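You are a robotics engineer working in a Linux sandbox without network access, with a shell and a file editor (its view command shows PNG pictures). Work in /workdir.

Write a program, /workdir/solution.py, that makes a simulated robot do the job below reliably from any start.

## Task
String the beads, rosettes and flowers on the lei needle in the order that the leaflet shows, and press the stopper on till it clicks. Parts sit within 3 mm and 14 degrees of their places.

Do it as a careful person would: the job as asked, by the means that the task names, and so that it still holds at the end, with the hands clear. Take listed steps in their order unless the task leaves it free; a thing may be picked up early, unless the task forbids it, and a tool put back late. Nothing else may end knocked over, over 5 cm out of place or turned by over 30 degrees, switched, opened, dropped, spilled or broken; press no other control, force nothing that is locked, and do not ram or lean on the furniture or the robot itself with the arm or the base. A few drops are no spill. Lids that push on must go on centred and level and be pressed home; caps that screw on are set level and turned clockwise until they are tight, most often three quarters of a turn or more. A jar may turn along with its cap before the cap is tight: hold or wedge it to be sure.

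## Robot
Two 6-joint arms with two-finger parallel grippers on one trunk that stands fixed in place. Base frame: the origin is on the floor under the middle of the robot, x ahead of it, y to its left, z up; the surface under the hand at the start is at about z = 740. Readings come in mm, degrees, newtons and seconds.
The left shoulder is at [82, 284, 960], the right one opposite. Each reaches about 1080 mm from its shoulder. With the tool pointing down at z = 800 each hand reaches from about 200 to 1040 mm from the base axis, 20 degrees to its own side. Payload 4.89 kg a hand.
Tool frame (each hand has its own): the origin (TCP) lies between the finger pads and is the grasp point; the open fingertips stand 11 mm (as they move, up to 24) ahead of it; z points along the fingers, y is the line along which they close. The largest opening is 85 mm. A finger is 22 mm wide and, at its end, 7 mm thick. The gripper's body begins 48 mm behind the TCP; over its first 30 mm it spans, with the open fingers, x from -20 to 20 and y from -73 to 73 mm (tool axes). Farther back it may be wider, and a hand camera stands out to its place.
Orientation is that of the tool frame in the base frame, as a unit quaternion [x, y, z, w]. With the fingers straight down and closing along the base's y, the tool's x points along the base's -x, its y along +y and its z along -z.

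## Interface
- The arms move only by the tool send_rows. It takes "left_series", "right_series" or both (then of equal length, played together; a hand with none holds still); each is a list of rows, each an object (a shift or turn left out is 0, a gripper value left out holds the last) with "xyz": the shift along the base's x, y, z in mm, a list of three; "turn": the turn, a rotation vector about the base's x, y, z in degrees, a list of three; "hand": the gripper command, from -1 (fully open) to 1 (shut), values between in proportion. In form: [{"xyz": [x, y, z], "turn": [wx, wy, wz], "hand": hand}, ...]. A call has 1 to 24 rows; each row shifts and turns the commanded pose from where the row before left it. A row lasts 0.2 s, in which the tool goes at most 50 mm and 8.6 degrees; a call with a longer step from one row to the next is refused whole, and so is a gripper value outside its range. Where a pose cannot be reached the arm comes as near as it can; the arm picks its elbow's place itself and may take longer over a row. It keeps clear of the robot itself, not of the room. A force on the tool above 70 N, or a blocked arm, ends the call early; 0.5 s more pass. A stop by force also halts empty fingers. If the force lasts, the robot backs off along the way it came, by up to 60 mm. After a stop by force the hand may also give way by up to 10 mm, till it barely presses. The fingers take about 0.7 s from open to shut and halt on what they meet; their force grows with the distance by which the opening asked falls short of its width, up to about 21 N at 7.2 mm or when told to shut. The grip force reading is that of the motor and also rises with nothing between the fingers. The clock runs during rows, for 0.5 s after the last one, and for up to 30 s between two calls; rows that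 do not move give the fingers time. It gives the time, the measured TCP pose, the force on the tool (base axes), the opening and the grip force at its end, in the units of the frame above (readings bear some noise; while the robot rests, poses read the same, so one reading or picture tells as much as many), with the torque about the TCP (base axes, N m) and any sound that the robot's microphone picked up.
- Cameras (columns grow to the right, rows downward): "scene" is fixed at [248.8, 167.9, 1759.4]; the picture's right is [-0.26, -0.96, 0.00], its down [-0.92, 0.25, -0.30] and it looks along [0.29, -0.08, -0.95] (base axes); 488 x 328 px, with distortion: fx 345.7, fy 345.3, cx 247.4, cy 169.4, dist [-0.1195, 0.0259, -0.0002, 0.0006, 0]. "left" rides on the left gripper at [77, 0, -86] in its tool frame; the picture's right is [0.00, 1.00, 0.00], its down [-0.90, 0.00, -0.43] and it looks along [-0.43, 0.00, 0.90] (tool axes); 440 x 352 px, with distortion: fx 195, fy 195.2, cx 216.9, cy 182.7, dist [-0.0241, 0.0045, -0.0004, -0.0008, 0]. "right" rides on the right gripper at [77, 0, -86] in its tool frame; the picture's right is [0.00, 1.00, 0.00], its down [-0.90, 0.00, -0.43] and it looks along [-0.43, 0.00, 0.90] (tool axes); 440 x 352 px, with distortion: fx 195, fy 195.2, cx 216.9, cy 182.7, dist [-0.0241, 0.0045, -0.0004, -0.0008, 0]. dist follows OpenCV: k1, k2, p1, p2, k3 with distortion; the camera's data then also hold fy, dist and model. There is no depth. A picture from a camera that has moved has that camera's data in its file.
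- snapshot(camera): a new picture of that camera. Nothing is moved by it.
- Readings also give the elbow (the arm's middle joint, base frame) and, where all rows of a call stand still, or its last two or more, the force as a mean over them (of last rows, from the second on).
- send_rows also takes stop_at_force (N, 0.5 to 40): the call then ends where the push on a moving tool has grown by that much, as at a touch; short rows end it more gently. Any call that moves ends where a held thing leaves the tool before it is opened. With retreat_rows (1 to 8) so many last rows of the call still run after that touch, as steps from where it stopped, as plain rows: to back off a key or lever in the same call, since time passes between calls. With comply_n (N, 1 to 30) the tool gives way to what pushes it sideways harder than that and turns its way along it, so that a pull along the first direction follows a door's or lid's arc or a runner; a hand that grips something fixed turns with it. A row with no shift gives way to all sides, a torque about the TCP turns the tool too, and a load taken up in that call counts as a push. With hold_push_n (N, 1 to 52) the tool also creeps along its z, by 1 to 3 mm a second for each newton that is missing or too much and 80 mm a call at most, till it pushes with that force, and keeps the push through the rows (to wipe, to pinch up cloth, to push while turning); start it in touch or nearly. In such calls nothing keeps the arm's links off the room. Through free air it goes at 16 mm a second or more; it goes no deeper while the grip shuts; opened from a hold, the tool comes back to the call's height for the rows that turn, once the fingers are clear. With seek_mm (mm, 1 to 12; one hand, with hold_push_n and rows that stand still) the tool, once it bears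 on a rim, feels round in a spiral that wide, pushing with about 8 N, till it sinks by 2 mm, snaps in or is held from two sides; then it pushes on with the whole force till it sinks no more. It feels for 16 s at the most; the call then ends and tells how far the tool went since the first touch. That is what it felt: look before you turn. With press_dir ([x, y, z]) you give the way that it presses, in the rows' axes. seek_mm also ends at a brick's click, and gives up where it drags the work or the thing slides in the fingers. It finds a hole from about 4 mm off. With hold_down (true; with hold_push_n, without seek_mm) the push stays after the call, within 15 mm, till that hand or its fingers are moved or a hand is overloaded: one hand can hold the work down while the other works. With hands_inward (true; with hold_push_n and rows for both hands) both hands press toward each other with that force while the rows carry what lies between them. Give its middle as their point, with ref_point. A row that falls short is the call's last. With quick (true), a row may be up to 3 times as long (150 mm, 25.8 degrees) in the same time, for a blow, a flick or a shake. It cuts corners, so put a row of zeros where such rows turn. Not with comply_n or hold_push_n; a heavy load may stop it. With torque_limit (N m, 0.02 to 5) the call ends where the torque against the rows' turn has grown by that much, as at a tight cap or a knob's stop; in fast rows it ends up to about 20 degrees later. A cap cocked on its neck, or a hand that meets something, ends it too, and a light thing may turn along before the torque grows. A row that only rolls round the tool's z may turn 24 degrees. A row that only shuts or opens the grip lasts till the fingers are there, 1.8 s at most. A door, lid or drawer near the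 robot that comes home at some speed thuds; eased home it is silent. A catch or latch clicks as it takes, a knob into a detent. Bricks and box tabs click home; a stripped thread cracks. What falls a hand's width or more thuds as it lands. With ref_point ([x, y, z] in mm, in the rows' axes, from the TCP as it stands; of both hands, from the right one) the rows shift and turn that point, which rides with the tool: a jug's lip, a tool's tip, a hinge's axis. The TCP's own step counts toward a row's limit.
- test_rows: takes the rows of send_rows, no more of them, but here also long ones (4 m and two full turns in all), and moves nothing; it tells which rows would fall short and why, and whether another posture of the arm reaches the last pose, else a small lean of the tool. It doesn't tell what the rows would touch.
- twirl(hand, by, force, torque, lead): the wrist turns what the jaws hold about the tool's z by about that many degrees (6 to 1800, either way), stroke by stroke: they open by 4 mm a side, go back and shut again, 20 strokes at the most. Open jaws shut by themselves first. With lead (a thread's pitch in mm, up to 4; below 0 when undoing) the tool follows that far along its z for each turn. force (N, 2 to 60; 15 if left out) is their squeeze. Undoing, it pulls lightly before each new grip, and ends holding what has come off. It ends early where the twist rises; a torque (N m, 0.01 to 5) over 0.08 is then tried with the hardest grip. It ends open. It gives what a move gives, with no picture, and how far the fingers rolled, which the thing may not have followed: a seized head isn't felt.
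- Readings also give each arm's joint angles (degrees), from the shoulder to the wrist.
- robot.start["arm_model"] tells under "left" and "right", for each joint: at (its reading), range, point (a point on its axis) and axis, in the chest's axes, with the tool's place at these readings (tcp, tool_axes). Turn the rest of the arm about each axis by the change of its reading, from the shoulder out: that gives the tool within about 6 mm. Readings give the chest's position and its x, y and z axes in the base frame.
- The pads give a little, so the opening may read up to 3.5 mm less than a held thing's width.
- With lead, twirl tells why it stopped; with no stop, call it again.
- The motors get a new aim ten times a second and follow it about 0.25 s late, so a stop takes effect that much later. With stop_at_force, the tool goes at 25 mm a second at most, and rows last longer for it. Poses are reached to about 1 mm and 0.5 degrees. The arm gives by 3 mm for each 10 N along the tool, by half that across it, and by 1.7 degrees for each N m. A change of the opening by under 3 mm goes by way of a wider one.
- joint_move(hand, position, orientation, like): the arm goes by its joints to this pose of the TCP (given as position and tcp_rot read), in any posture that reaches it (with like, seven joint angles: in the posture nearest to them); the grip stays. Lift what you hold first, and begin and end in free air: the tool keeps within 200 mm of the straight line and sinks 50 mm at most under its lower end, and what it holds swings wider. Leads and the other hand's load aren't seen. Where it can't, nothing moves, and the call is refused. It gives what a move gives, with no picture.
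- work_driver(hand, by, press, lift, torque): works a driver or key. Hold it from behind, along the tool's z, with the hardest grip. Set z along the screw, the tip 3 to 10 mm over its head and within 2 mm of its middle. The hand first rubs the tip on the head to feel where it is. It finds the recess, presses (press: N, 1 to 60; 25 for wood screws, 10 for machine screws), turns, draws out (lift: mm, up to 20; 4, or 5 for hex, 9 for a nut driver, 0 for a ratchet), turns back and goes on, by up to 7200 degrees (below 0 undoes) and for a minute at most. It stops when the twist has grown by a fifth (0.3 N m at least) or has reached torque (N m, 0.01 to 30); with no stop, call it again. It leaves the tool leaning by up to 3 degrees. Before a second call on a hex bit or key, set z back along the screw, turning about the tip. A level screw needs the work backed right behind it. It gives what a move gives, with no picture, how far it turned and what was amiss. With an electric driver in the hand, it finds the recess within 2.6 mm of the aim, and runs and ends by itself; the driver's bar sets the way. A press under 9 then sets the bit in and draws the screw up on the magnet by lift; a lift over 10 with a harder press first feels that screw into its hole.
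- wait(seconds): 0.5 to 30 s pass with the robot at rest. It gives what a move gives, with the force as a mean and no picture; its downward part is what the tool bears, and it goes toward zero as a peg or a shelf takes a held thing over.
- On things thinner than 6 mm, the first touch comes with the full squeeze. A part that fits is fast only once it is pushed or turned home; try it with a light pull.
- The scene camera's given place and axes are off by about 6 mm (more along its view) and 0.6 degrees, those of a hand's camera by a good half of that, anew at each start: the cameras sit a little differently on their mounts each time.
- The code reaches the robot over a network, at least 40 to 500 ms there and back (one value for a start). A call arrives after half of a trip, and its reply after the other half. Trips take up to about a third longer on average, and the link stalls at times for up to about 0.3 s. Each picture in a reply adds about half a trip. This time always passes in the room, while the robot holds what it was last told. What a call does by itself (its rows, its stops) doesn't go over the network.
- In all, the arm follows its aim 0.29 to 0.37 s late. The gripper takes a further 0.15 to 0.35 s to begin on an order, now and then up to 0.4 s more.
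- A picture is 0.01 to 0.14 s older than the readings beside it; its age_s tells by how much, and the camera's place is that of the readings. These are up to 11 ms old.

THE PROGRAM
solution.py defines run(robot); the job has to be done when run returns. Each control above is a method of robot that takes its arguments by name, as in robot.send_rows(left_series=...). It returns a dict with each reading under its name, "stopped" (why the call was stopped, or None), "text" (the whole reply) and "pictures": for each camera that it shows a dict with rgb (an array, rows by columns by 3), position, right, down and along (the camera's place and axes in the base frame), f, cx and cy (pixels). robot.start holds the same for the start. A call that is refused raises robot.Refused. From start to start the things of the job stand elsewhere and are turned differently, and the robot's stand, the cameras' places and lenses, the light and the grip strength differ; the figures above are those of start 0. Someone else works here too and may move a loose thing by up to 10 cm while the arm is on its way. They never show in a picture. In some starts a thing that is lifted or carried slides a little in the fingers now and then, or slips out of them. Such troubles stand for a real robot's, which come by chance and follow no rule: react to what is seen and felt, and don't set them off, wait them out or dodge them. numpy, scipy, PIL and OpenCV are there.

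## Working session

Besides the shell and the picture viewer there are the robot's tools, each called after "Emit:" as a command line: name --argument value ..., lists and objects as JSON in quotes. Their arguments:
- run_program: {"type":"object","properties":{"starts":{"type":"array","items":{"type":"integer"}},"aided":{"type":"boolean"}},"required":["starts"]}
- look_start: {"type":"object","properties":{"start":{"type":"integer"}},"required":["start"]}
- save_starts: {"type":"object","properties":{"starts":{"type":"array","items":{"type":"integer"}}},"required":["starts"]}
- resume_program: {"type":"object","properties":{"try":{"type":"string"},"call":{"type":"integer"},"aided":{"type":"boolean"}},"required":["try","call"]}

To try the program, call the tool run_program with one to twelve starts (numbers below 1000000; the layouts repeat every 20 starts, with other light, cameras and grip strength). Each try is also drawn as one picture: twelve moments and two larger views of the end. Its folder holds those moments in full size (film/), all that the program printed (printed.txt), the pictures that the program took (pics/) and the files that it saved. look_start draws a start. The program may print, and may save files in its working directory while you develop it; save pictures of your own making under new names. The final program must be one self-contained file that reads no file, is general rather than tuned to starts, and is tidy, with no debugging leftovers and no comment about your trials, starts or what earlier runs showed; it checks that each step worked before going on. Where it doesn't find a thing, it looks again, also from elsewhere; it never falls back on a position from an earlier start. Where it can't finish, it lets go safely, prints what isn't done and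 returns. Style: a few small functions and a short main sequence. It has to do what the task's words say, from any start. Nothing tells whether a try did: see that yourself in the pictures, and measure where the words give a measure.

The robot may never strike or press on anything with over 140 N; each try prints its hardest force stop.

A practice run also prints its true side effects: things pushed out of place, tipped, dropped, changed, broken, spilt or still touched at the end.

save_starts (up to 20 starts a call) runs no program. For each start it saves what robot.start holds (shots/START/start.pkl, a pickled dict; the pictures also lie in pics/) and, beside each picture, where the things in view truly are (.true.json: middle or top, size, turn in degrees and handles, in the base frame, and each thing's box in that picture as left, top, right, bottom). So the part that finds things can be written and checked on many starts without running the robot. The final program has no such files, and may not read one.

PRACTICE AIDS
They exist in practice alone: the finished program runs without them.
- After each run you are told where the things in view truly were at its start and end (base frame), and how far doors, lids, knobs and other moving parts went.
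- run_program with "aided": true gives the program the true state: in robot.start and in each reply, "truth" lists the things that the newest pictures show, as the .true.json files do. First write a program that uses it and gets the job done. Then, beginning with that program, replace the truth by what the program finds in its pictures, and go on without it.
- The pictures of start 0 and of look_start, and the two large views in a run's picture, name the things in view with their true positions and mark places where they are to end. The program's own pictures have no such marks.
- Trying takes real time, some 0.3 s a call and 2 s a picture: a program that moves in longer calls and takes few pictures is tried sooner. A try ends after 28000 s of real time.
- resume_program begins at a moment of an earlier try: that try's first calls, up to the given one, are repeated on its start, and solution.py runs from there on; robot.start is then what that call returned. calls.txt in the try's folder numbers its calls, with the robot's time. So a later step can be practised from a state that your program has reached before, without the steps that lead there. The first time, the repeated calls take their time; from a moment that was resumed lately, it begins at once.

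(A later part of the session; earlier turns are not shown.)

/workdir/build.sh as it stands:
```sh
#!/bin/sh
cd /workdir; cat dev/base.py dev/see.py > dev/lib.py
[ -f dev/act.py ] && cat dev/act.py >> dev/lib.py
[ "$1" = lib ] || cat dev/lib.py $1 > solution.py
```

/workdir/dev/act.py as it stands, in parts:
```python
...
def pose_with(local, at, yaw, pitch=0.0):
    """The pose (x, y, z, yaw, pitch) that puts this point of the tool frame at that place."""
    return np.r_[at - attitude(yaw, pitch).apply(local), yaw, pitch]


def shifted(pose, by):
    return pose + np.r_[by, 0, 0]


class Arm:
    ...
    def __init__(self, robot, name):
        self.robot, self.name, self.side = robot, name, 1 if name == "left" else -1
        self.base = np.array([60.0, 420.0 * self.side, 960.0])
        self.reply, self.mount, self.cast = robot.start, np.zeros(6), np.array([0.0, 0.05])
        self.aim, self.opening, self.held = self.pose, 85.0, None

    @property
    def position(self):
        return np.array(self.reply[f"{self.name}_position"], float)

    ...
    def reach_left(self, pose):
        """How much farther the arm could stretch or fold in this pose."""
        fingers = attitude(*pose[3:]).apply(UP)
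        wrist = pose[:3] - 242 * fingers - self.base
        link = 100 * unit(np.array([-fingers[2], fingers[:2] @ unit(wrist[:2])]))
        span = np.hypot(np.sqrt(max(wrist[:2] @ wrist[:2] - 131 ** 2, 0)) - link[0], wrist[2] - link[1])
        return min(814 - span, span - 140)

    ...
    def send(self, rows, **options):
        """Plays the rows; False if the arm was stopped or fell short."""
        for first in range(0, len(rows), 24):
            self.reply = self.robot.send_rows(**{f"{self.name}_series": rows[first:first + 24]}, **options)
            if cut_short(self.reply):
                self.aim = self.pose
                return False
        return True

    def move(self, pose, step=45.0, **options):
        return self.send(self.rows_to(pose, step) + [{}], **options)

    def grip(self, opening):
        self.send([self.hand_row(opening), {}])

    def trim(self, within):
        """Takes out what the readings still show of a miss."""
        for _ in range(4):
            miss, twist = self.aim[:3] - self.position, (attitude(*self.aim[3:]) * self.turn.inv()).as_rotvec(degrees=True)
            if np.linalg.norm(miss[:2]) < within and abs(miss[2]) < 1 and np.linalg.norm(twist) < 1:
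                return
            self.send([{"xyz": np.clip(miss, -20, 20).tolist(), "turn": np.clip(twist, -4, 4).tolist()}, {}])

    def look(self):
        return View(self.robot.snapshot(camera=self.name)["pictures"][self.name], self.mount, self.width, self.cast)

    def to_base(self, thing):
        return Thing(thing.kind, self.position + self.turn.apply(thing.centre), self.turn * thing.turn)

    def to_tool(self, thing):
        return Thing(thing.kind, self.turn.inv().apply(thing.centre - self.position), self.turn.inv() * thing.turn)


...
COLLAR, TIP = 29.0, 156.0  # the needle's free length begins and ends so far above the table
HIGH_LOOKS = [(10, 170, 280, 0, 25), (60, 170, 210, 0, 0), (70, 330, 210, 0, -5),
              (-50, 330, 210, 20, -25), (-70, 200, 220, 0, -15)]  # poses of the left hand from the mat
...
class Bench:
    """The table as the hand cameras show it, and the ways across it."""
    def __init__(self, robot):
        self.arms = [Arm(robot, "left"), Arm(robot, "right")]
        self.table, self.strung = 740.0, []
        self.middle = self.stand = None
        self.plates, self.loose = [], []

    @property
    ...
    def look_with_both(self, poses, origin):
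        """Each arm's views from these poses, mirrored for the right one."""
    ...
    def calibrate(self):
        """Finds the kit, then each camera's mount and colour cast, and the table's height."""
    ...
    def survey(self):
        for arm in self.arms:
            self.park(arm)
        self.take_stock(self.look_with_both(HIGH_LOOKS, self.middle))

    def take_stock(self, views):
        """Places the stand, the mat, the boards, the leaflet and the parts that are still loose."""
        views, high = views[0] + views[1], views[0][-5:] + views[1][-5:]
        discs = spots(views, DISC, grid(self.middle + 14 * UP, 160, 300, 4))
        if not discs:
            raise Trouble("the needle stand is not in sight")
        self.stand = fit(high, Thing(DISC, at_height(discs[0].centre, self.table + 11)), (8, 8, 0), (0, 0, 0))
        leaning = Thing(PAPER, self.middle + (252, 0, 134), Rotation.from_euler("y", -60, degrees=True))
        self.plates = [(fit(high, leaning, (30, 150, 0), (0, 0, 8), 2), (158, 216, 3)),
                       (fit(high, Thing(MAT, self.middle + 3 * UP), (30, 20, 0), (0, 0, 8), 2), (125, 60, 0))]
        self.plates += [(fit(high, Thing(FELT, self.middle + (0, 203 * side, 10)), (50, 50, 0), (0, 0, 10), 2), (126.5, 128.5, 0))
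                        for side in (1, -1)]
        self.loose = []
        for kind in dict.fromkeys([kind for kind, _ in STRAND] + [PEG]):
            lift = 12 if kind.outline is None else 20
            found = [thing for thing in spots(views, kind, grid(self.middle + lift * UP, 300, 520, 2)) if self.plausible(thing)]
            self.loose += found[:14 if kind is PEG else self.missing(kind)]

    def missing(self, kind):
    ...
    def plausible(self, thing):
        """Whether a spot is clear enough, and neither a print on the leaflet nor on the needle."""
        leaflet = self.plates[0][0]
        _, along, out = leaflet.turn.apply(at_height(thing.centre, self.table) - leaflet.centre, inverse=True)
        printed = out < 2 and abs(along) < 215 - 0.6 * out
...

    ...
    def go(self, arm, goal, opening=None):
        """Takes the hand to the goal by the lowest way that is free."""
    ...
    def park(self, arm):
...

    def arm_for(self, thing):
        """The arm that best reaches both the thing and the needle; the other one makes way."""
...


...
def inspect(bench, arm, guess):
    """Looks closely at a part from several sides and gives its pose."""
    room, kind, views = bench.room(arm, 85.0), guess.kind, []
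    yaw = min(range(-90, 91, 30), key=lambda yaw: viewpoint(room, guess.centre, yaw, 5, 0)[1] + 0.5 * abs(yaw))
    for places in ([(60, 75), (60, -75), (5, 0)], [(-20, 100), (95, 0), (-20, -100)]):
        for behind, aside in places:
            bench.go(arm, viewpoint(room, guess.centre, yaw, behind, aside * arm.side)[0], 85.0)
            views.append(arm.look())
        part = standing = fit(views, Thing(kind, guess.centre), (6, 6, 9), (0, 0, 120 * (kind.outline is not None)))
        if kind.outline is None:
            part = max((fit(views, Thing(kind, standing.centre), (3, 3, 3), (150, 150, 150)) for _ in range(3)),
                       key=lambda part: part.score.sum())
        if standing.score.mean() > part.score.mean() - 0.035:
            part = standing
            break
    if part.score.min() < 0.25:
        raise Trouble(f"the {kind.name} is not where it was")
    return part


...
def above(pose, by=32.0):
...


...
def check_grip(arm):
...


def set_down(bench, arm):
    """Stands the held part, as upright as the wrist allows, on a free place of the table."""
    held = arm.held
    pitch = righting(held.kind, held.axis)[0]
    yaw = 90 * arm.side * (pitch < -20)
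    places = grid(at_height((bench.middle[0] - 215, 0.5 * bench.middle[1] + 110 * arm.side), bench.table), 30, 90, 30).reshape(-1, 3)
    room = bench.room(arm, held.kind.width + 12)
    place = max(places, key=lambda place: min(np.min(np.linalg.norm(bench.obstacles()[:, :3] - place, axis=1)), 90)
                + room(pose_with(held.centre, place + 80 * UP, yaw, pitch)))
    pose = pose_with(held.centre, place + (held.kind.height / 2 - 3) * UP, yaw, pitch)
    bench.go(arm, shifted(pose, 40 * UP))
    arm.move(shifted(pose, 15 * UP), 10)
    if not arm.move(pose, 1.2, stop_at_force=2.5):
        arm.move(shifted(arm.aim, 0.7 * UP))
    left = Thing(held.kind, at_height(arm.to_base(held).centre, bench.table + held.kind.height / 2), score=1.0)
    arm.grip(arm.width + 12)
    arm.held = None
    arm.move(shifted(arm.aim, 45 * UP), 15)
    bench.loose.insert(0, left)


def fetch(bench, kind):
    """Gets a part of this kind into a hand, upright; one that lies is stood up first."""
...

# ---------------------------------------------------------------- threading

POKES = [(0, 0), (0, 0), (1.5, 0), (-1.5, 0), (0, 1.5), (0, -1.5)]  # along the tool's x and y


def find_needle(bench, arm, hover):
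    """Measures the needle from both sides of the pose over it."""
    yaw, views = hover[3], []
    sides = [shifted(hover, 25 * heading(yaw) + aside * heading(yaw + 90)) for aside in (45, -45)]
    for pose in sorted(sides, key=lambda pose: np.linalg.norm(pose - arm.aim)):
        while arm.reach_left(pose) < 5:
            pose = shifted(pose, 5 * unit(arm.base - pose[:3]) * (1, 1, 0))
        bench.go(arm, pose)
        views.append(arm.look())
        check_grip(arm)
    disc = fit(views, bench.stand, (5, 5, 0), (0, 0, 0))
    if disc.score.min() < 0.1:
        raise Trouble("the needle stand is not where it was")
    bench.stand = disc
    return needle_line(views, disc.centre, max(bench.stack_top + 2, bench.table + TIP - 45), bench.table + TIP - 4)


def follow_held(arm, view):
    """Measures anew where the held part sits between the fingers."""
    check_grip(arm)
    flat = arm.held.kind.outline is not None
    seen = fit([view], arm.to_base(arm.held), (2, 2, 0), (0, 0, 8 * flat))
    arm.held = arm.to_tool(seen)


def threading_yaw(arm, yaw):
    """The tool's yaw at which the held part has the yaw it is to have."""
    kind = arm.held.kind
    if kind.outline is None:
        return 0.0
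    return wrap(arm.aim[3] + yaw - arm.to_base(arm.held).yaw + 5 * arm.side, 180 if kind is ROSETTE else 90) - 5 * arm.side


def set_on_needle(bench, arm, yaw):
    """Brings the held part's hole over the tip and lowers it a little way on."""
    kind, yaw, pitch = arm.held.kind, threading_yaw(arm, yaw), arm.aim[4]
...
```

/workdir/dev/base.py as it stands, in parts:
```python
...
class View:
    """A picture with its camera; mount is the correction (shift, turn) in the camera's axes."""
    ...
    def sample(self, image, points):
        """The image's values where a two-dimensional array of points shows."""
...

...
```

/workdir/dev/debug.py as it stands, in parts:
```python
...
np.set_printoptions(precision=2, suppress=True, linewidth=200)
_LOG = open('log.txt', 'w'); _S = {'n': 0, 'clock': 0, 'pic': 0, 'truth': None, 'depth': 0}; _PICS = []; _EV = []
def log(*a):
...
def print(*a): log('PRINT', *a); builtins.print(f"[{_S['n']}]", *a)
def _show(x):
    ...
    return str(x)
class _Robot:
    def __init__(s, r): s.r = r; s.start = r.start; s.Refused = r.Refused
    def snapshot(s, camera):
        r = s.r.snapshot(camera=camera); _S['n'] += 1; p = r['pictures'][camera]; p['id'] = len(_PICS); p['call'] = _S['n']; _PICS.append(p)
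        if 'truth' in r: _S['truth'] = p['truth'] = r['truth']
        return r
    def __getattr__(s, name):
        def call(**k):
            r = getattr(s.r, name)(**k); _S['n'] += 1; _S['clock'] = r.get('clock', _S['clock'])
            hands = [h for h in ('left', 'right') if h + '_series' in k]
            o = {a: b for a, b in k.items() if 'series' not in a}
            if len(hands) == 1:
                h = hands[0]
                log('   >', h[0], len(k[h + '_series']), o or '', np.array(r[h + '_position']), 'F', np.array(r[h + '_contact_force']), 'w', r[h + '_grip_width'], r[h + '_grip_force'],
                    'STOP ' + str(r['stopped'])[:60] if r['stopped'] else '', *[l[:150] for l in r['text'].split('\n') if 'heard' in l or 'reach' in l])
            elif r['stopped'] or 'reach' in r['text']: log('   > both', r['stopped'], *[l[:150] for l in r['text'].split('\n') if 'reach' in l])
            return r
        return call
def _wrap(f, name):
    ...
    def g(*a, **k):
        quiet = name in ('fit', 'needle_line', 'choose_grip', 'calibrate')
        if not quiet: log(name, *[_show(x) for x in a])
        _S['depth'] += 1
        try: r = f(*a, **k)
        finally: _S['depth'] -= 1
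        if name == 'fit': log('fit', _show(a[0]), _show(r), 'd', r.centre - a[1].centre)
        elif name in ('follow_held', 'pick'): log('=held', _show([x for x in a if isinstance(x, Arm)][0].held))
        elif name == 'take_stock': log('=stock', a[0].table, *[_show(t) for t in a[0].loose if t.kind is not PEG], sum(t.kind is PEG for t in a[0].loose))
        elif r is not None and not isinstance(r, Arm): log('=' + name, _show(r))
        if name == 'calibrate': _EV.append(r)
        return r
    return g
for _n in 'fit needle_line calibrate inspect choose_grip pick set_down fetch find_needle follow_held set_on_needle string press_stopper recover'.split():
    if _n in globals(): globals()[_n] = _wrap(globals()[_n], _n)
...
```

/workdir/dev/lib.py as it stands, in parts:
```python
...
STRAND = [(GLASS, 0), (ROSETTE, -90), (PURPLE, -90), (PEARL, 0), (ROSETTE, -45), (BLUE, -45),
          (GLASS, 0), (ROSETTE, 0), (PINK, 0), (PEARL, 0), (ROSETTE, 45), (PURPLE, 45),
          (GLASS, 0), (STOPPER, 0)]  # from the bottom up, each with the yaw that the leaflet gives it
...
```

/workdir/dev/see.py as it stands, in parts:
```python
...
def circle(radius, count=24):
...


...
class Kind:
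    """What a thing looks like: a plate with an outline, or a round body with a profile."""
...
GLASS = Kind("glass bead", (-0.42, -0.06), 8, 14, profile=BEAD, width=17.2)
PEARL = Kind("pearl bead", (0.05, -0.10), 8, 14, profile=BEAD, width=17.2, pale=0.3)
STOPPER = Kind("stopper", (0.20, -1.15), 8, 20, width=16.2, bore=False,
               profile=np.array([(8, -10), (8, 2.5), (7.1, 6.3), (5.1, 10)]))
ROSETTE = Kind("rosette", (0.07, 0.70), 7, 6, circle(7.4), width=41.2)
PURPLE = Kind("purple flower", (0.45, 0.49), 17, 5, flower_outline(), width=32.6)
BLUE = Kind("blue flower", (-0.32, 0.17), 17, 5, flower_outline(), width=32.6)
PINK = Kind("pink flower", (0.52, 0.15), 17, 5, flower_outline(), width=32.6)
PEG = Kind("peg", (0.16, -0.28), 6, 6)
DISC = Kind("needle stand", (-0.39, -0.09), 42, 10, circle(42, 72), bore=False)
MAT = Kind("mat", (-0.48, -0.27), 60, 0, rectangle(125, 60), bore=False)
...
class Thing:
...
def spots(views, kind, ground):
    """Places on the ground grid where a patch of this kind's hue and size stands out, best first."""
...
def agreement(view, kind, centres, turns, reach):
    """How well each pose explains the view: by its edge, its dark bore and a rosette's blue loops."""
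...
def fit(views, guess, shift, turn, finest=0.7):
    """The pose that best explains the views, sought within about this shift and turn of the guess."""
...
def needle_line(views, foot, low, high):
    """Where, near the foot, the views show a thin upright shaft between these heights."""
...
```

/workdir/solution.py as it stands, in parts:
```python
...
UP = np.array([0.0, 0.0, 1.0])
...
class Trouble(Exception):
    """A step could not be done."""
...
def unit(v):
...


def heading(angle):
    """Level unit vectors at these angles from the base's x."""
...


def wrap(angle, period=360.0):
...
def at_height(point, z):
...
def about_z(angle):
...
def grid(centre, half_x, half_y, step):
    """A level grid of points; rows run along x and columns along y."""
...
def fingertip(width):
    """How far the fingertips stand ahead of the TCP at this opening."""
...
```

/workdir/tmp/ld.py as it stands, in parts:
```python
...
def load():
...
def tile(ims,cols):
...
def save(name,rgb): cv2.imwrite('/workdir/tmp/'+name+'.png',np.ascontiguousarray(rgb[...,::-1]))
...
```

View /workdir/tmp/a.png

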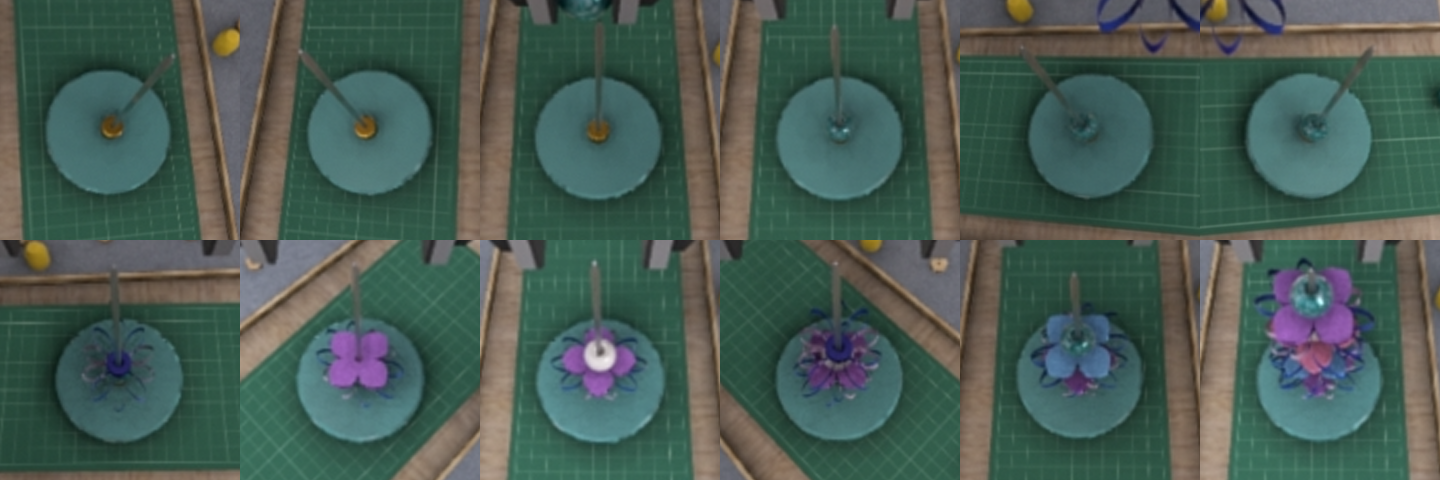

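```bash
cd /workdir/tmp && cat > v2.py <<'E'
from ld import *
import re
P=pickle.load(open('../runs/012_start21/pics.pkl','rb'))
L=open('../runs/012_start21/log.txt').read()
after=[27,35,43,51,59,67,75,83,91,99,107,115,123]
arms=re.findall(r'string  (\w+)',L)
top=769
kinds=[GLASS,PEARL,STOPPER,ROSETTE,PURPLE,BLUE,PINK]
for i,a,(k,_) in zip(after,arms,STRAND):
    top+=k.height
    out=[]
    for j in (i-1,i):
        v=View(P['pics'][j],P['mount'][a],30,P['cast'][a])
        ring=(np.array([610,10,top-2.])+circle(5.5))[None]
        h=np.median(v.sample(v.hue,ring)[0],0)-v.cast
        d=[np.linalg.norm(h-q.hue) for q in kinds]; o=np.argsort(d)
        out.append(f"{h} {kinds[o[0]].name[:6]} {d[o[0]]:.2f} {kinds[o[1]].name[:6]} {d[o[1]]:.2f}")
    print(k.name[:6],' | '.join(out))
import json
names={}
for s in range(20):
    for f in glob.glob(f'../shots/{s}/pics/*.true.json'):
        for x in json.load(open(f))['things']: names.setdefault(x['name'],set()).add((s,tuple(x['centre']),tuple(x['size'])))
for n,v in names.items():
    c=np.array([q[1] for q in v]); print(n,len(v),c.min(0),c.max(0),list(v)[0][2])
ims=[cv2.imread(f'../shots/{s}/pics/000_scene.png')[...,::-1] for s in (0,2,5,8,9,13,15,17,19)]
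save('a',tile(ims,3))
E
python3 v2.py
```

```text
glass  [-0.01 -0.34] pearl  0.25 glass  0.50 | [-0.38 -0.07] glass  0.04 blue f 0.25
rosett [-0.34 -0.08] glass  0.08 blue f 0.25 | [-0.02  0.6 ] rosett 0.13 purple 0.48
purple [-0.02  0.61] rosett 0.13 purple 0.48 | [0.45 0.5 ] purple 0.01 pink f 0.35
pearl  [0.45 0.49] purple 0.00 pink f 0.34 | [ 0.07 -0.07] pearl  0.03 blue f 0.46
rosett [ 0.07 -0.06] pearl  0.04 blue f 0.45 | [0.07 0.69] rosett 0.01 purple 0.43
blue f [0.07 0.67] rosett 0.03 purple 0.42 | [-0.33  0.17] blue f 0.01 glass  0.24
glass  [-0.33  0.18] blue f 0.01 glass  0.25 | [-0.35 -0.05] glass  0.08 blue f 0.22
rosett [-0.32 -0.01] glass  0.12 blue f 0.18 | [0.06 0.69] rosett 0.01 purple 0.44
pink f [0.01 0.64] rosett 0.08 purple 0.46 | [0.55 0.17] pink f 0.03 purple 0.33
pearl  [0.53 0.16] pink f 0.02 purple 0.34 | [ 0.07 -0.09] pearl  0.02 blue f 0.47
rosett [0.07 0.01] pearl  0.11 blue f 0.43 | [0.07 0.71] rosett 0.01 purple 0.43
purple [0.08 0.64] rosett 0.06 purple 0.40 | [0.46 0.49] purple 0.01 pink f 0.35
glass  [0.44 0.49] purple 0.01 pink f 0.35 | [-0.3  -0.05] glass  0.12 blue f 0.22
glass bead 60 [ 420. -191.  747.] [906. 440. 757.] (18.0, 18.0, 14.0)
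ribbon rosette 80 [520.  98. 762.] [820. 391. 762.] (57.0, 42.0, 6.0)
lei flower 80 [ 520. -361.  761.] [820. -76. 762.] (42.0, 42.0, 5.0)
pearl bead 40 [ 411. -448.  747.] [903. 165. 757.] (18.0, 18.0, 14.0)
needle stopper 20 [ 422. -392.  748.] [868. 206. 761.] (16.0, 16.0, 20.0)
strand rosette board 15 [570. 113. 751.] [770. 313. 751.] (255.0, 250.0, 22.0)
lei needle stand 9 [560. -90. 820.] [760. 110. 820.] (84.0, 84.0, 153.0)
strand petal board 15 [ 570. -243.  751.] [770. -93. 751.] (255.0, 250.0, 22.0)
strand cutting mat 1 [620. -40. 741.] [620. -40. 741.] (120.0, 250.0, 3.0)
```

View /workdir/tmp/a.png

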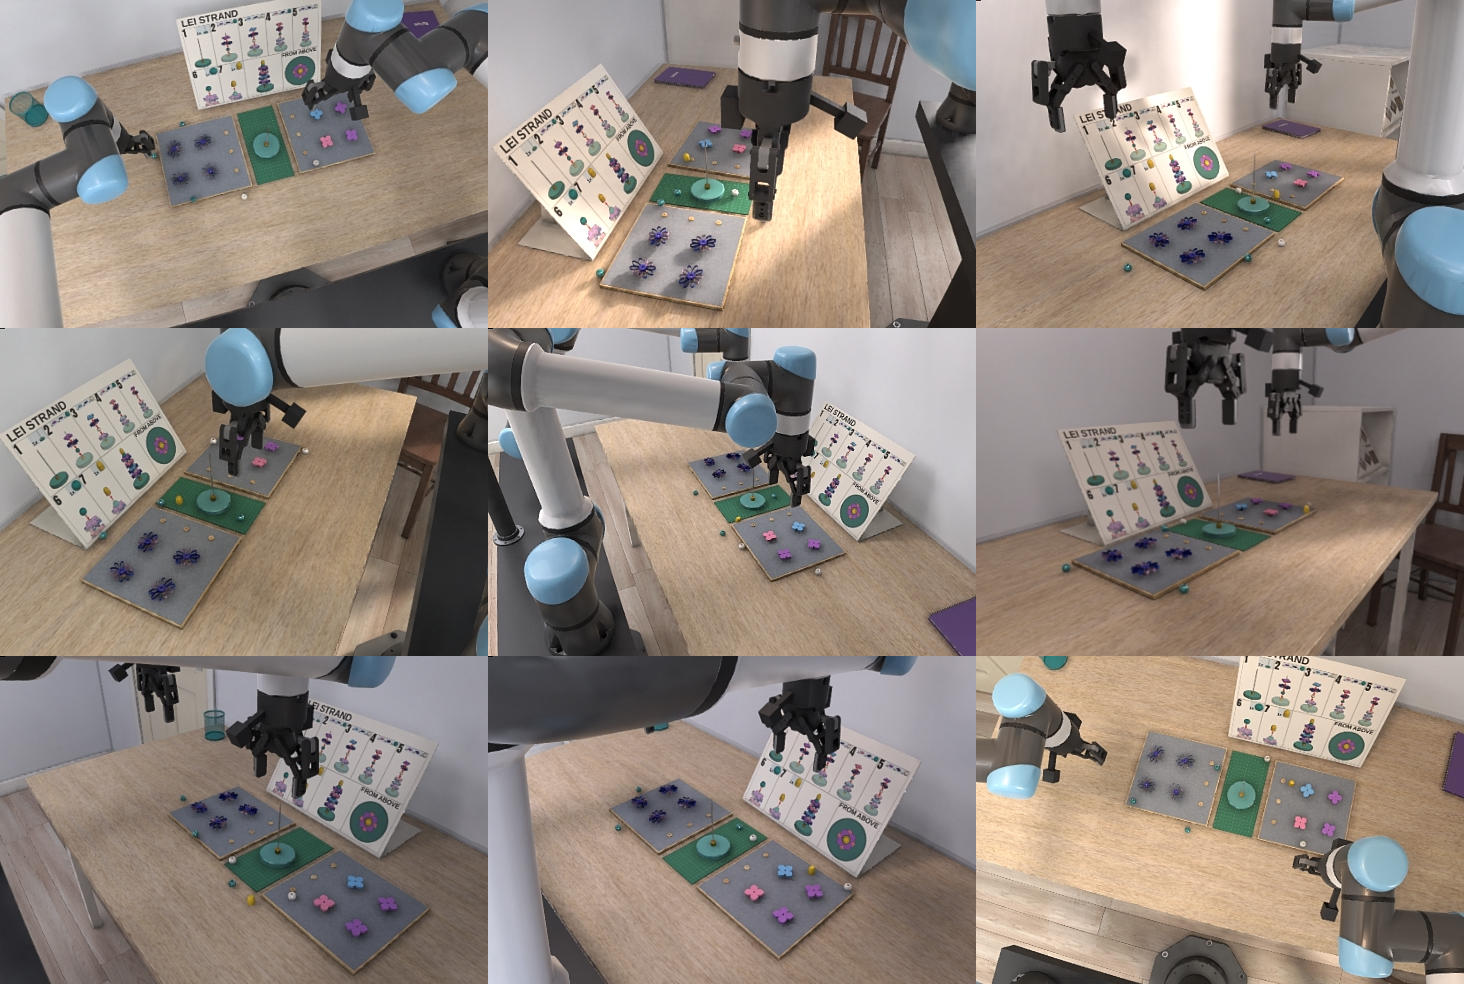

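```bash
cd /workdir && cp dev/act.py tmp/act_v1.py && python3 - <<'E'
import re
s=open('dev/act.py').read()
def rep(a,b,cnt=1):
    global s
    assert s.count(a)>=1,a
    s=s.replace(a,b,cnt)
rep("""        self.aim, self.opening, self.held = self.pose, 85.0, None
""","""        self.aim, self.opening, self.held, self.clicked = self.pose, 85.0, None, False
""")
rep("""rows[first:first + 24]}, **options)
""","""rows[first:first + 24]}, **options)
            self.clicked |= any(line.startswith("heard") and "snap" in line for line in self.reply["text"].splitlines())
""")
rep("""    def trim(self, within):""","""    def release(self):
        self.grip(self.width + 12)
        self.held = None

    def trim(self, within):""")
rep("""        self.plates, self.loose = [], []
""","""        self.plates, self.loose, self.doubts = [], [], []
""")
rep("""if self.plausible(thing)]
""","""if self.plausible(thing)]
            found.sort(key=lambda thing: sum(np.linalg.norm(thing.centre - place) < 15 for place in self.doubts))
""")
rep("""    if part.score.min() < 0.25:
""","""    if part.score.min() < 0.25:
        bench.doubts.append(guess.centre)
""")
rep("""    arm.grip(arm.width + 12)
    arm.held = None
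    arm.move(shifted(arm.aim, 45 * UP), 15)""","""    arm.release()
    arm.move(shifted(arm.aim, 45 * UP), 15)""")
i=s.index("# ---------------------------------------------------------------- threading")
s=s[:i]+'''# ---------------------------------------------------------------- threading

POKES = [(0, 0), (0, 0), (1.5, 0), (-1.5, 0), (0, 1.5), (0, -1.5), (3, 0), (-3, 0)]  # along the tool's x and y


def find_needle(bench, arm, yaw):
    """Measures the needle from both sides; follows the stand if it has been moved."""
    for _ in range(3):
        hover, views = over_needle(bench, arm, bench.stand.centre, 14, yaw), []
        sides = [shifted(hover, 25 * heading(yaw) + aside * heading(yaw + 90)) for aside in (45, -45)]
        for pose in sorted(sides, key=lambda pose: np.linalg.norm(pose - arm.aim)):
            while arm.reach_left(pose) < 5:
                pose = shifted(pose, 5 * unit(arm.base - pose[:3]) * (1, 1, 0))
            bench.go(arm, pose)
            views.append(arm.look())
            check_grip(arm)
        before = bench.stand
        bench.find_stand(views)
        if np.linalg.norm(bench.stand.centre - before.centre) < 12:
            return needle_line(views, bench.stand.centre, max(bench.stack_top + 2, bench.table + TIP - 45),
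                               bench.table + TIP - 4)
    raise Trouble("the needle stand does not stay in its place")


def over_needle(bench, arm, foot, gap, yaw):
    """The pose in which the held part's underside is so far above the tip of a needle at this foot."""
    centre = at_height(foot, bench.table + TIP + arm.held.kind.height / 2 + gap)
    return pose_with(arm.held.centre, centre, yaw, arm.aim[4])


def follow_held(arm):
    """Measures anew where the held part sits between the fingers."""
    check_grip(arm)
    flat = arm.held.kind.outline is not None
    seen = fit([arm.look()], arm.to_base(arm.held), (3, 3, 0), (0, 0, 10 * flat))
    if seen.score[0] < 0.25:
        raise Trouble(f"the {seen.kind.name} has shifted in the grip")
    arm.held = arm.to_tool(seen)


def threading_yaw(arm, yaw, near):
    """The tool's yaw nearest to the given one at which the held part has the yaw it is to have."""
    kind = arm.held.kind
    if kind.outline is None:
        return 0.0
    return near + wrap(arm.pose[3] + yaw - arm.to_base(arm.held).yaw - near, 180 if kind is ROSETTE else 90)


def set_on_needle(bench, arm, yaw):
    """Brings the held part's hole over the tip and lowers it a little way on."""
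    turned = threading_yaw(arm, yaw, -5 * arm.side)
    foot = find_needle(bench, arm, turned)
    bench.go(arm, over_needle(bench, arm, foot, 12, turned))
    for poke in POKES:
        follow_held(arm)
        turned = threading_yaw(arm, yaw, turned)
        aim = foot + about_z(turned).apply((*poke, 0))
        if arm.move(over_needle(bench, arm, aim, 4, turned), 3, stop_at_force=3.5):
            arm.trim(0.35)
            if arm.move(over_needle(bench, arm, aim, -6, turned), 1.0, stop_at_force=3.5):
                return check_grip(arm)
        arm.move(shifted(arm.aim, 9 * UP), 5)
    raise Trouble(f"the {arm.held.kind.name} does not go onto the needle")


def lies_on_top(bench, arm, kind):
    """Whether, seen from above, this part hides what lay uppermost on the needle."""
    yaw = arm.aim[3] if np.linalg.norm((arm.aim[:3] - bench.stand.centre)[:2]) < 15 else 0.0
    if arm.aim[2] < bench.table + TIP + 40 or yaw == 0.0:
        bench.go(arm, np.r_[at_height(bench.stand.centre, bench.table + TIP + 42), yaw, 0])
    view, ring = arm.look(), at_height(bench.stand.centre, bench.stack_top - 1) + circle(5.0)
    hue = np.median(view.sample(view.hue, ring[None])[0], axis=0) - view.cast
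    below = bench.strung[-1] if bench.strung else BRASS
    return np.linalg.norm(hue - kind.hue) < np.linalg.norm(hue - below.hue)


def thread(bench, arm, yaw):
    """Takes the held part down the needle as far as the hand can go, and lets it slide on."""
    kind = arm.held.kind
    set_on_needle(bench, arm, yaw)
    top = shifted(arm.aim, 24 * UP)
    if kind is STOPPER:
        arm.move(shifted(arm.aim, -9 * UP), 0.6, stop_at_force=20)
    else:
        free = arm.to_base(arm.held).centre[2] - kind.height / 2 - bench.stack_top
        depth = min(free - (7 if kind.outline is not None else 2.5), 48 - kind.height / 2)
        arm.move(shifted(arm.aim, -depth * UP), 5, stop_at_force=6)
    arm.release()
    arm.move(top, 20)
    if not lies_on_top(bench, arm, kind):
        raise Trouble(f"the {kind.name} does not show on the needle")


def press_home(bench):
    """Presses on the stopper with shut fingers, unless it has clicked already."""
    for force in (25, 35, 45):
        if any(arm.clicked for arm in bench.arms):
            return
        arm = bench.arm_for(bench.stand)
        pose = pose_with(fingertip(0) * UP, at_height(bench.stand.centre, bench.table + TIP + 25), 0)
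        bench.go(arm, pose, 0.0)
        arm.trim(0.5)
        arm.move(shifted(pose, -(16 + 0.3 * force) * UP), 1.2, stop_at_force=min(force, 40))
        arm.move(pose, 10)
    if not any(arm.clicked for arm in bench.arms):
        raise Trouble("the stopper has not clicked")


# ---------------------------------------------------------------- the job

def clear_hands(bench):
    """Backs the hands off, sets down what they hold and parks them."""
    for arm in bench.arms:
        if arm.position[2] < bench.table + 70:
            arm.move(above(arm.aim), 10)
        elif np.linalg.norm((arm.position - bench.stand.centre)[:2]) < 15:
            arm.move(np.r_[at_height(arm.aim, max(arm.aim[2], bench.table + TIP + 40)), arm.aim[3:]], 10)
        if arm.held:
            set_down(bench, arm)
        bench.park(arm)


def add_to_strand(bench, kind, yaw):
    """Gets one part onto the needle, with a fresh look at the bench after each mishap."""
    for attempt in range(8):
        try:
            if attempt:
                clear_hands(bench)
                bench.survey()
                if lies_on_top(bench, bench.arm_for(bench.stand), kind):
                    return
            return thread(bench, fetch(bench, kind), yaw)
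        except Trouble as trouble:
            print(f"Trying again: {trouble}.")
    raise Trouble(f"the {kind.name} could not be strung")


def run(robot):
    bench = Bench(robot)
    try:
        bench.calibrate()
        for kind, yaw in STRAND:
            add_to_strand(bench, kind, yaw)
            bench.strung.append(kind)
        press_home(bench)
    except (Trouble, robot.Refused) as trouble:
        print(f"Not done: {trouble}; {len(bench.strung)} of {len(STRAND)} parts are on the needle.")
    try:
        if bench.plates:
            clear_hands(bench)
    except (Trouble, robot.Refused) as trouble:
        print(f"The hands are not parked: {trouble}.")
'''
rep("""        for arm in self.arms:
            self.park(arm)
        self.take_stock(self.look_with_both(HIGH_LOOKS, self.middle))
""","""        self.take_stock(self.look_with_both(HIGH_LOOKS, self.middle))

    def find_stand(self, views):
        \"\"\"Places the stand, whether it is still near its last known place or not.\"\"\"
        guesses = spots(views, DISC, grid(self.middle + 11 * UP, 160, 300, 4))[:1] + [self.stand] * bool(self.stand)
        stands = [fit(views, guess, (7, 7, 0), (0, 0, 0)) for guess in guesses]
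        if not stands or max(np.median(stand.score) for stand in stands) < 0.1:
            raise Trouble("the needle stand is not in sight")
        self.stand = max(stands, key=lambda stand: stand.score.sum())
""")
rep("""        discs = spots(views, DISC, grid(self.middle + 14 * UP, 160, 300, 4))
        if not discs:
            raise Trouble("the needle stand is not in sight")
        self.stand = fit(high, Thing(DISC, at_height(discs[0].centre, self.table + 11)), (8, 8, 0), (0, 0, 0))
""","""        self.find_stand(high)
""")
open('dev/act.py','w').write(s)
s=open('dev/see.py').read()
rep('''DISC = Kind(''','''BRASS = Kind("collar", (0.15, -0.55), 7, 0)
DISC = Kind(''')
open('dev/see.py','w').write(s)

s=open('dev/debug.py').read()
rep("""if name == 'fit': log('fit', _show(a[0]), _show(r), 'd', r.centre - a[1].centre)""",
"""if name == 'fit': _S['fits'].append((a[0], r, a[1]))
        if name == 'fit' and _S['in'] != 'inspect': log('fit', _show(a[0]), _show(r), 'd', r.centre - a[1].centre, _true(r))
        elif name == 'fit': pass
        elif name == 'inspect': log('=inspect', _show(_S['fits'][-1][0]), _show(r), _true(r))""")
rep("""        _S['depth'] += 1
        try: r = f(*a, **k)
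        finally: _S['depth'] -= 1""","""        _S['depth'] += 1; was = _S['in']
        if not quiet: _S['in'] = name
        try: r = f(*a, **k)
        finally: _S['depth'] -= 1; _S['in'] = was""")
rep("'depth': 0}","'depth': 0, 'in': None, 'fits': []}")
rep("class _Robot:","""def _true(t):
    word = {'purple': 'flower', 'blue': 'flower', 'pink': 'flower', 'needle': 'stand'}.get(t.kind.name.split()[0], t.kind.name.split()[0])
    c = [u for u in (_S['truth'] or []) if word in u['name'] and ('board' in u['name']) == (word == 'board')]
    if not c: return ''
    u = min(c, key=lambda u: np.linalg.norm(np.array(u['centre']) - t.centre))
    return f"TRUE err{t.centre - u['centre']} yaw{u.get('yaw')} tilt{u.get('tilt')}"
class _Robot:""")
rep("string press_stopper recover","thread lies_on_top press_home clear_hands")
open('dev/debug.py','w').write(s)
E
./build.sh dev/debug.py && python3 -c "import ast;ast.parse(open('solution.py').read())" && cd tmp && cat > v3.py <<'E'
from ld import *
import re
P=pickle.load(open('../runs/012_start21/pics.pkl','rb'))
L=open('../runs/012_start21/log.txt').read()
arms=re.findall(r'(?:string|press_stopper)  (\w+)',L)
prs=re.findall(r'fit pics\[(\d+), (\d+)\] <needle',L)
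class R: start={'left_position':[0,0,0],'right_position':[0,0,0],'left_tcp_rot':[0,1,0,0],'right_tcp_rot':[0,1,0,0]}
b=Bench(R); b.middle=np.array([590,7.5,739.9])
for a,pr in zip(arms,prs):
    V=[View(P['pics'][int(j)],P['mount'][a],30,P['cast'][a]) for j in pr]
    sp=spots(V,DISC,grid(b.middle+11*UP,160,300,4))[:2]
    b.stand=None; t=time.time()
    try: b.find_stand(V); print(a,[(q.centre,round(q.score,2)) for q in sp],b.stand.centre,b.stand.score,round(time.time()-t,1))
    except Trouble as e: print(a,e,[(q.centre,round(q.score,2)) for q in sp])
after=[27,35,43,51,59,67,75,83,91,99,107,115,123]; top=769; below=BRASS
for i,a,(k,_) in zip(after,arms,STRAND):
    out=[]
    for j in (i-1,i):
        v=View(P['pics'][j],P['mount'][a],30,P['cast'][a])
        h=np.median(v.sample(v.hue,(np.array([610,10,top-1.])+circle(5.))[None])[0],0)-v.cast
        out.append(f"{h} {np.linalg.norm(h-k.hue):.2f} {np.linalg.norm(h-below.hue):.2f}")
    print(k.name[:6],' | '.join(out)); top+=k.height; below=k
E
python3 v3.py
```

```text
left [(array([610. ,  11.5, 750.9]), np.float64(0.12))] [610.27  10.99 750.9 ] [0.36 0.34] 0.2
left [(array([610. ,  11.5, 750.9]), np.float64(0.13))] [610.51  11.01 750.9 ] [0.34 0.35] 0.2
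right [(array([610. ,  11.5, 750.9]), np.float64(0.08))] [609.19   9.49 750.9 ] [0.28 0.3 ] 0.2
right [(array([614. ,  11.5, 750.9]), np.float64(0.05))] [609.06   9.95 750.9 ] [0.3  0.32] 0.2
left [(array([614. ,  11.5, 750.9]), np.float64(0.06))] [610.42  11.31 750.9 ] [0.35 0.33] 0.2
right [(array([610. ,  11.5, 750.9]), np.float64(0.03))] [609.26  10.16 750.9 ] [0.22 0.28] 0.2
left [(array([614. ,  11.5, 750.9]), np.float64(0.04)), (array([718. ,  39.5, 750.9]), np.float64(0.01))] [610.22  10.79 750.9 ] [0.3  0.25] 0.2
left [(array([610. ,   7.5, 750.9]), np.float64(0.05))] [610.34  10.24 750.9 ] [0.29 0.24] 0.2
right the needle stand is not in sight []
right the needle stand is not in sight [(array([698. ,  11.5, 750.9]), np.float64(0.01))]
left the needle stand is not in sight []
right [(array([698. , -16.5, 750.9]), np.float64(0.01))] [685.34  -6.26 750.9 ] [0.09 0.13] 0.2
right the needle stand is not in sight []
right the needle stand is not in sight []
glass  [ 0.17 -0.63] 0.82 0.09 | [-0.39 -0.08] 0.03 0.72
rosett [-0.35 -0.08] 0.89 0.08 | [-0.01  0.64] 0.10 0.81
purple [0.03 0.65] 0.45 0.07 | [0.45 0.5 ] 0.01 0.43
pearl  [0.45 0.48] 0.71 0.01 | [ 0.06 -0.08] 0.02 0.69
rosett [ 0.06 -0.09] 0.79 0.02 | [0.06 0.68] 0.02 0.78
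blue f [0.06 0.69] 0.64 0.02 | [-0.33  0.16] 0.01 0.67
glass  [-0.33  0.17] 0.25 0.01 | [-0.4  -0.04] 0.03 0.22
rosett [-0.33 -0.05] 0.85 0.09 | [0.02 0.7 ] 0.05 0.87
pink f [0.05 0.7 ] 0.72 0.02 | [0.54 0.17] 0.03 0.71
pearl  [0.53 0.16] 0.54 0.01 | [ 0.07 -0.09] 0.02 0.51
rosett [ 0.06 -0.03] 0.73 0.07 | [0.08 0.69] 0.02 0.79
purple [0.07 0.7 ] 0.44 0.00 | [0.46 0.49] 0.01 0.44
glass  [0.46 0.49] 1.04 0.01 | [-0.34 -0.04] 0.08 0.95
```

```bash
cd /workdir/tmp && cat > v4.py <<'E'
from ld import *
import re, dataclasses
P=pickle.load(open('../runs/012_start21/pics.pkl','rb'))
L=open('../runs/012_start21/log.txt').read()
arms=re.findall(r'(?:string|press_stopper)  (\w+)',L)
prs=re.findall(r'fit pics\[(\d+), (\d+)\] <needle',L)
def scan(V,K,c):
    g=grid(c,160,200,5); pts=g.reshape(-1,3)
    sc=sum(agreement(v,K,pts,np.tile(np.eye(3),(len(pts),1,1)),4) for v in V)/len(V)
    i=np.argmax(sc); far=np.linalg.norm(pts-pts[i],axis=1)>30
    return pts[i],sc[i],sc[far].max()
for pale in (0,0.3,0.6):
  K=dataclasses.replace(DISC,pale=pale); print('pale',pale)
  for a,pr in list(zip(arms,prs))[::2]+[(arms[-1],prs[-1])]:
    V=[View(P['pics'][int(j)],P['mount'][a],30,P['cast'][a]) for j in pr]
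    t=time.time(); p,s,s2=scan(V,K,np.array([590,7.5,750.9])); f=fit(V,Thing(K,p),(6,6,0),(0,0,0))
    print(a,p,round(s,2),round(s2,2),f.centre,f.score,round(time.time()-t,1))
D=load()
for s in D:
    VV=survey(D,s); V=VV['left'][-5:]+VV['right'][-5:]; out=[]
    for pale in (0,0.3,0.6):
        K=dataclasses.replace(DISC,pale=pale)
        p,s1,s2=scan(V,K,at_height(D[s]['S']+[11,7,0],751)); f=fit(V,Thing(K,p),(6,6,0),(0,0,0)); out.append(f"{s1:.2f} {s2:.2f} {(f.centre-D[s]['S'])[:2]} {np.median(f.score):.2f}")
    print(s,' | '.join(out))
E
python3 v4.py
```

```text
pale 0
left [610.   12.5 750.9] 0.62 0.26 [610.27  11.04 750.9 ] [0.36 0.34] 0.5
right [610.   12.5 750.9] 0.55 0.24 [609.18   9.54 750.9 ] [0.28 0.3 ] 0.4
left [610.   12.5 750.9] 0.6 0.25 [610.42  11.31 750.9 ] [0.35 0.33] 0.4
left [610.   12.5 750.9] 0.42 0.24 [610.22  10.76 750.9 ] [0.3  0.26] 0.4
right [610.    7.5 750.9] 0.27 0.24 [608.8    8.98 750.9 ] [0.16 0.17] 0.4
left [610.   12.5 750.9] 0.37 0.24 [609.74  10.02 750.9 ] [0.24 0.23] 0.5
right [610.    7.5 750.9] 0.37 0.24 [609.27   9.24 750.9 ] [0.22 0.22] 0.5
right [610.    7.5 750.9] 0.35 0.27 [608.31   9.57 750.9 ] [0.17 0.24] 0.5
pale 0.3
left [610.   12.5 750.9] 0.79 0.31 [610.36  10.99 750.9 ] [0.64 0.63] 0.5
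right [610.   12.5 750.9] 0.76 0.27 [609.47  10.07 750.9 ] [0.6 0.6] 0.4
left [610.   12.5 750.9] 0.76 0.29 [610.47  10.93 750.9 ] [0.62 0.63] 0.5
left [610.   12.5 750.9] 0.67 0.29 [610.54  10.67 750.9 ] [0.59 0.54] 0.4
right [610.    7.5 750.9] 0.45 0.26 [609.6    9.61 750.9 ] [0.4  0.43] 0.4
left [610.   12.5 750.9] 0.55 0.28 [610.17  10.46 750.9 ] [0.45 0.46] 0.4
right [610.    7.5 750.9] 0.51 0.27 [609.48   9.66 750.9 ] [0.44 0.44] 0.5
right [610.    7.5 750.9] 0.49 0.28 [609.03   9.74 750.9 ] [0.37 0.43] 0.4
pale 0.6
left [610.   12.5 750.9] 0.85 0.34 [610.37  10.95 750.9 ] [0.75 0.74] 0.4
right [610.   12.5 750.9] 0.83 0.29 [609.53  10.07 750.9 ] [0.71 0.72] 0.4
left [610.   12.5 750.9] 0.83 0.3 [610.41  10.92 750.9 ] [0.73 0.74] 0.4
left [610.   12.5 750.9] 0.78 0.31 [610.6  10.7 750.9] [0.7  0.64] 0.5
right [610.   12.5 750.9] 0.53 0.28 [609.68   9.71 750.9 ] [0.5  0.54] 0.4
left [610.   12.5 750.9] 0.62 0.29 [610.21  10.54 750.9 ] [0.54 0.54] 0.4
right [610.    7.5 750.9] 0.56 0.28 [609.48   9.58 750.9 ] [0.52 0.53] 0.4
right [610.    7.5 750.9] 0.56 0.29 [609.08   9.82 750.9 ] [0.45 0.51] 0.5
20 0.39 0.17 [-0.42 -0.38] 0.20 | 0.44 0.19 [-0.44 -0.45] 0.28 | 0.45 0.21 [-0.67 -0.7 ] 0.33
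22 0.40 0.14 [-1.2   0.83] 0.21 | 0.46 0.20 [-0.92  0.81] 0.28 | 0.45 0.24 [-0.82  0.86] 0.31
23 0.39 0.16 [-1.11  2.54] 0.18 | 0.44 0.18 [-0.82  2.32] 0.26 | 0.46 0.21 [-0.88  2.19] 0.29
24 0.40 0.14 [-0.38  0.38] 0.22 | 0.43 0.20 [-0.59  0.28] 0.29 | 0.42 0.23 [-0.68  0.28] 0.32
25 0.40 0.16 [0.03 0.56] 0.20 | 0.45 0.18 [-0.08  0.7 ] 0.29 | 0.45 0.21 [-0.02  0.82] 0.34
27 0.39 0.15 [-1.27  0.95] 0.17 | 0.46 0.18 [-1.08  0.83] 0.25 | 0.49 0.21 [-0.91  0.8 ] 0.30
28 0.39 0.15 [0.13 1.65] 0.19 | 0.44 0.19 [-0.23  1.91] 0.28 | 0.46 0.18 [-0.23  1.63] 0.33
29 0.40 0.15 [-0.3   0.27] 0.19 | 0.48 0.19 [-0.49 -0.13] 0.28 | 0.49 0.21 [-0.61 -0.25] 0.35
31 0.41 0.15 [-0.16 -0.01] 0.24 | 0.44 0.19 [-0.2   0.03] 0.28 | 0.39 0.23 [-0.35 -0.18] 0.27
32 0.44 0.14 [-1.13  1.91] 0.21 | 0.52 0.20 [-1.11  1.85] 0.32 | 0.55 0.25 [-1.17  1.84] 0.39
34 0.39 0.14 [-0.55  0.06] 0.20 | 0.42 0.19 [-0.5   0.07] 0.26 | 0.41 0.22 [-0.35  0.06] 0.28
36 0.40 0.15 [0.53 0.05] 0.19 | 0.48 0.20 [-0.09  0.43] 0.27 | 0.50 0.23 [-0.15  0.42] 0.32
39 0.40 0.14 [-0.38  0.21] 0.19 | 0.47 0.20 [-0.37  0.03] 0.30 | 0.48 0.24 [-0.36  0.03] 0.35
```

```bash
cd /workdir && python3 - <<'E'
s=open('dev/act.py').read()
i=s.index('        """Places the stand, whether'); j=s.index("    def take_stock")
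s=s[:i]+'''        """Places the stand by the rim of its foot, wherever it is near the mat."""
        places = grid(self.middle + 11 * UP, 160, 200, 5).reshape(-1, 3)
        level = np.tile(np.eye(3), (len(places), 1, 1))
        guess = places[np.argmax(sum(agreement(view, DISC, places, level, 4) for view in views))]
        stand = fit(views, Thing(DISC, guess), (6, 6, 0), (0, 0, 0))
        if np.sort(stand.score)[-2] < 0.25:
            raise Trouble("the needle stand is not in sight")
        self.stand = stand

'''+s[j:]
open('dev/act.py','w').write(s)
s=open('dev/see.py').read()
s=s.replace('circle(42, 72), bore=False)','circle(42, 72), pale=0.5, bore=False)')
open('dev/see.py','w').write(s)
E
./build.sh dev/debug.py; grep -n "def lies_on_top" -A12 dev/act.py
```

```text
507:def lies_on_top(bench, arm, kind):
508-    """Whether, seen from above, this part hides what lay uppermost on the needle."""
509-    yaw = arm.aim[3] if np.linalg.norm((arm.aim[:3] - bench.stand.centre)[:2]) < 15 else 0.0
510-    if arm.aim[2] < bench.table + TIP + 40 or yaw == 0.0:
511-        bench.go(arm, np.r_[at_height(bench.stand.centre, bench.table + TIP + 42), yaw, 0])
512-    view, ring = arm.look(), at_height(bench.stand.centre, bench.stack_top - 1) + circle(5.0)
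513-    hue = np.median(view.sample(view.hue, ring[None])[0], axis=0) - view.cast
514-    below = bench.strung[-1] if bench.strung else BRASS
515-    return np.linalg.norm(hue - kind.hue) < np.linalg.norm(hue - below.hue)
516-
517-
518-def thread(bench, arm, yaw):
519-    """Takes the held part down the needle as far as the hand can go, and lets it slide on."""
```

```bash
cd /workdir && python3 - <<'E'
s=open('dev/act.py').read()
i=s.index('    yaw = arm.aim[3] if np.linalg.norm((arm.aim[:3] - bench.stand'); j=s.index("    view, ring = arm.look()")
s=s[:i]+"    bench.go(arm, np.r_[at_height(bench.stand.centre, bench.table + TIP + 44), arm.aim[3], 0])\n"+s[j:]
open('dev/act.py','w').write(s)
E
./build.sh dev/debug.py
```

```text
(no output)
```

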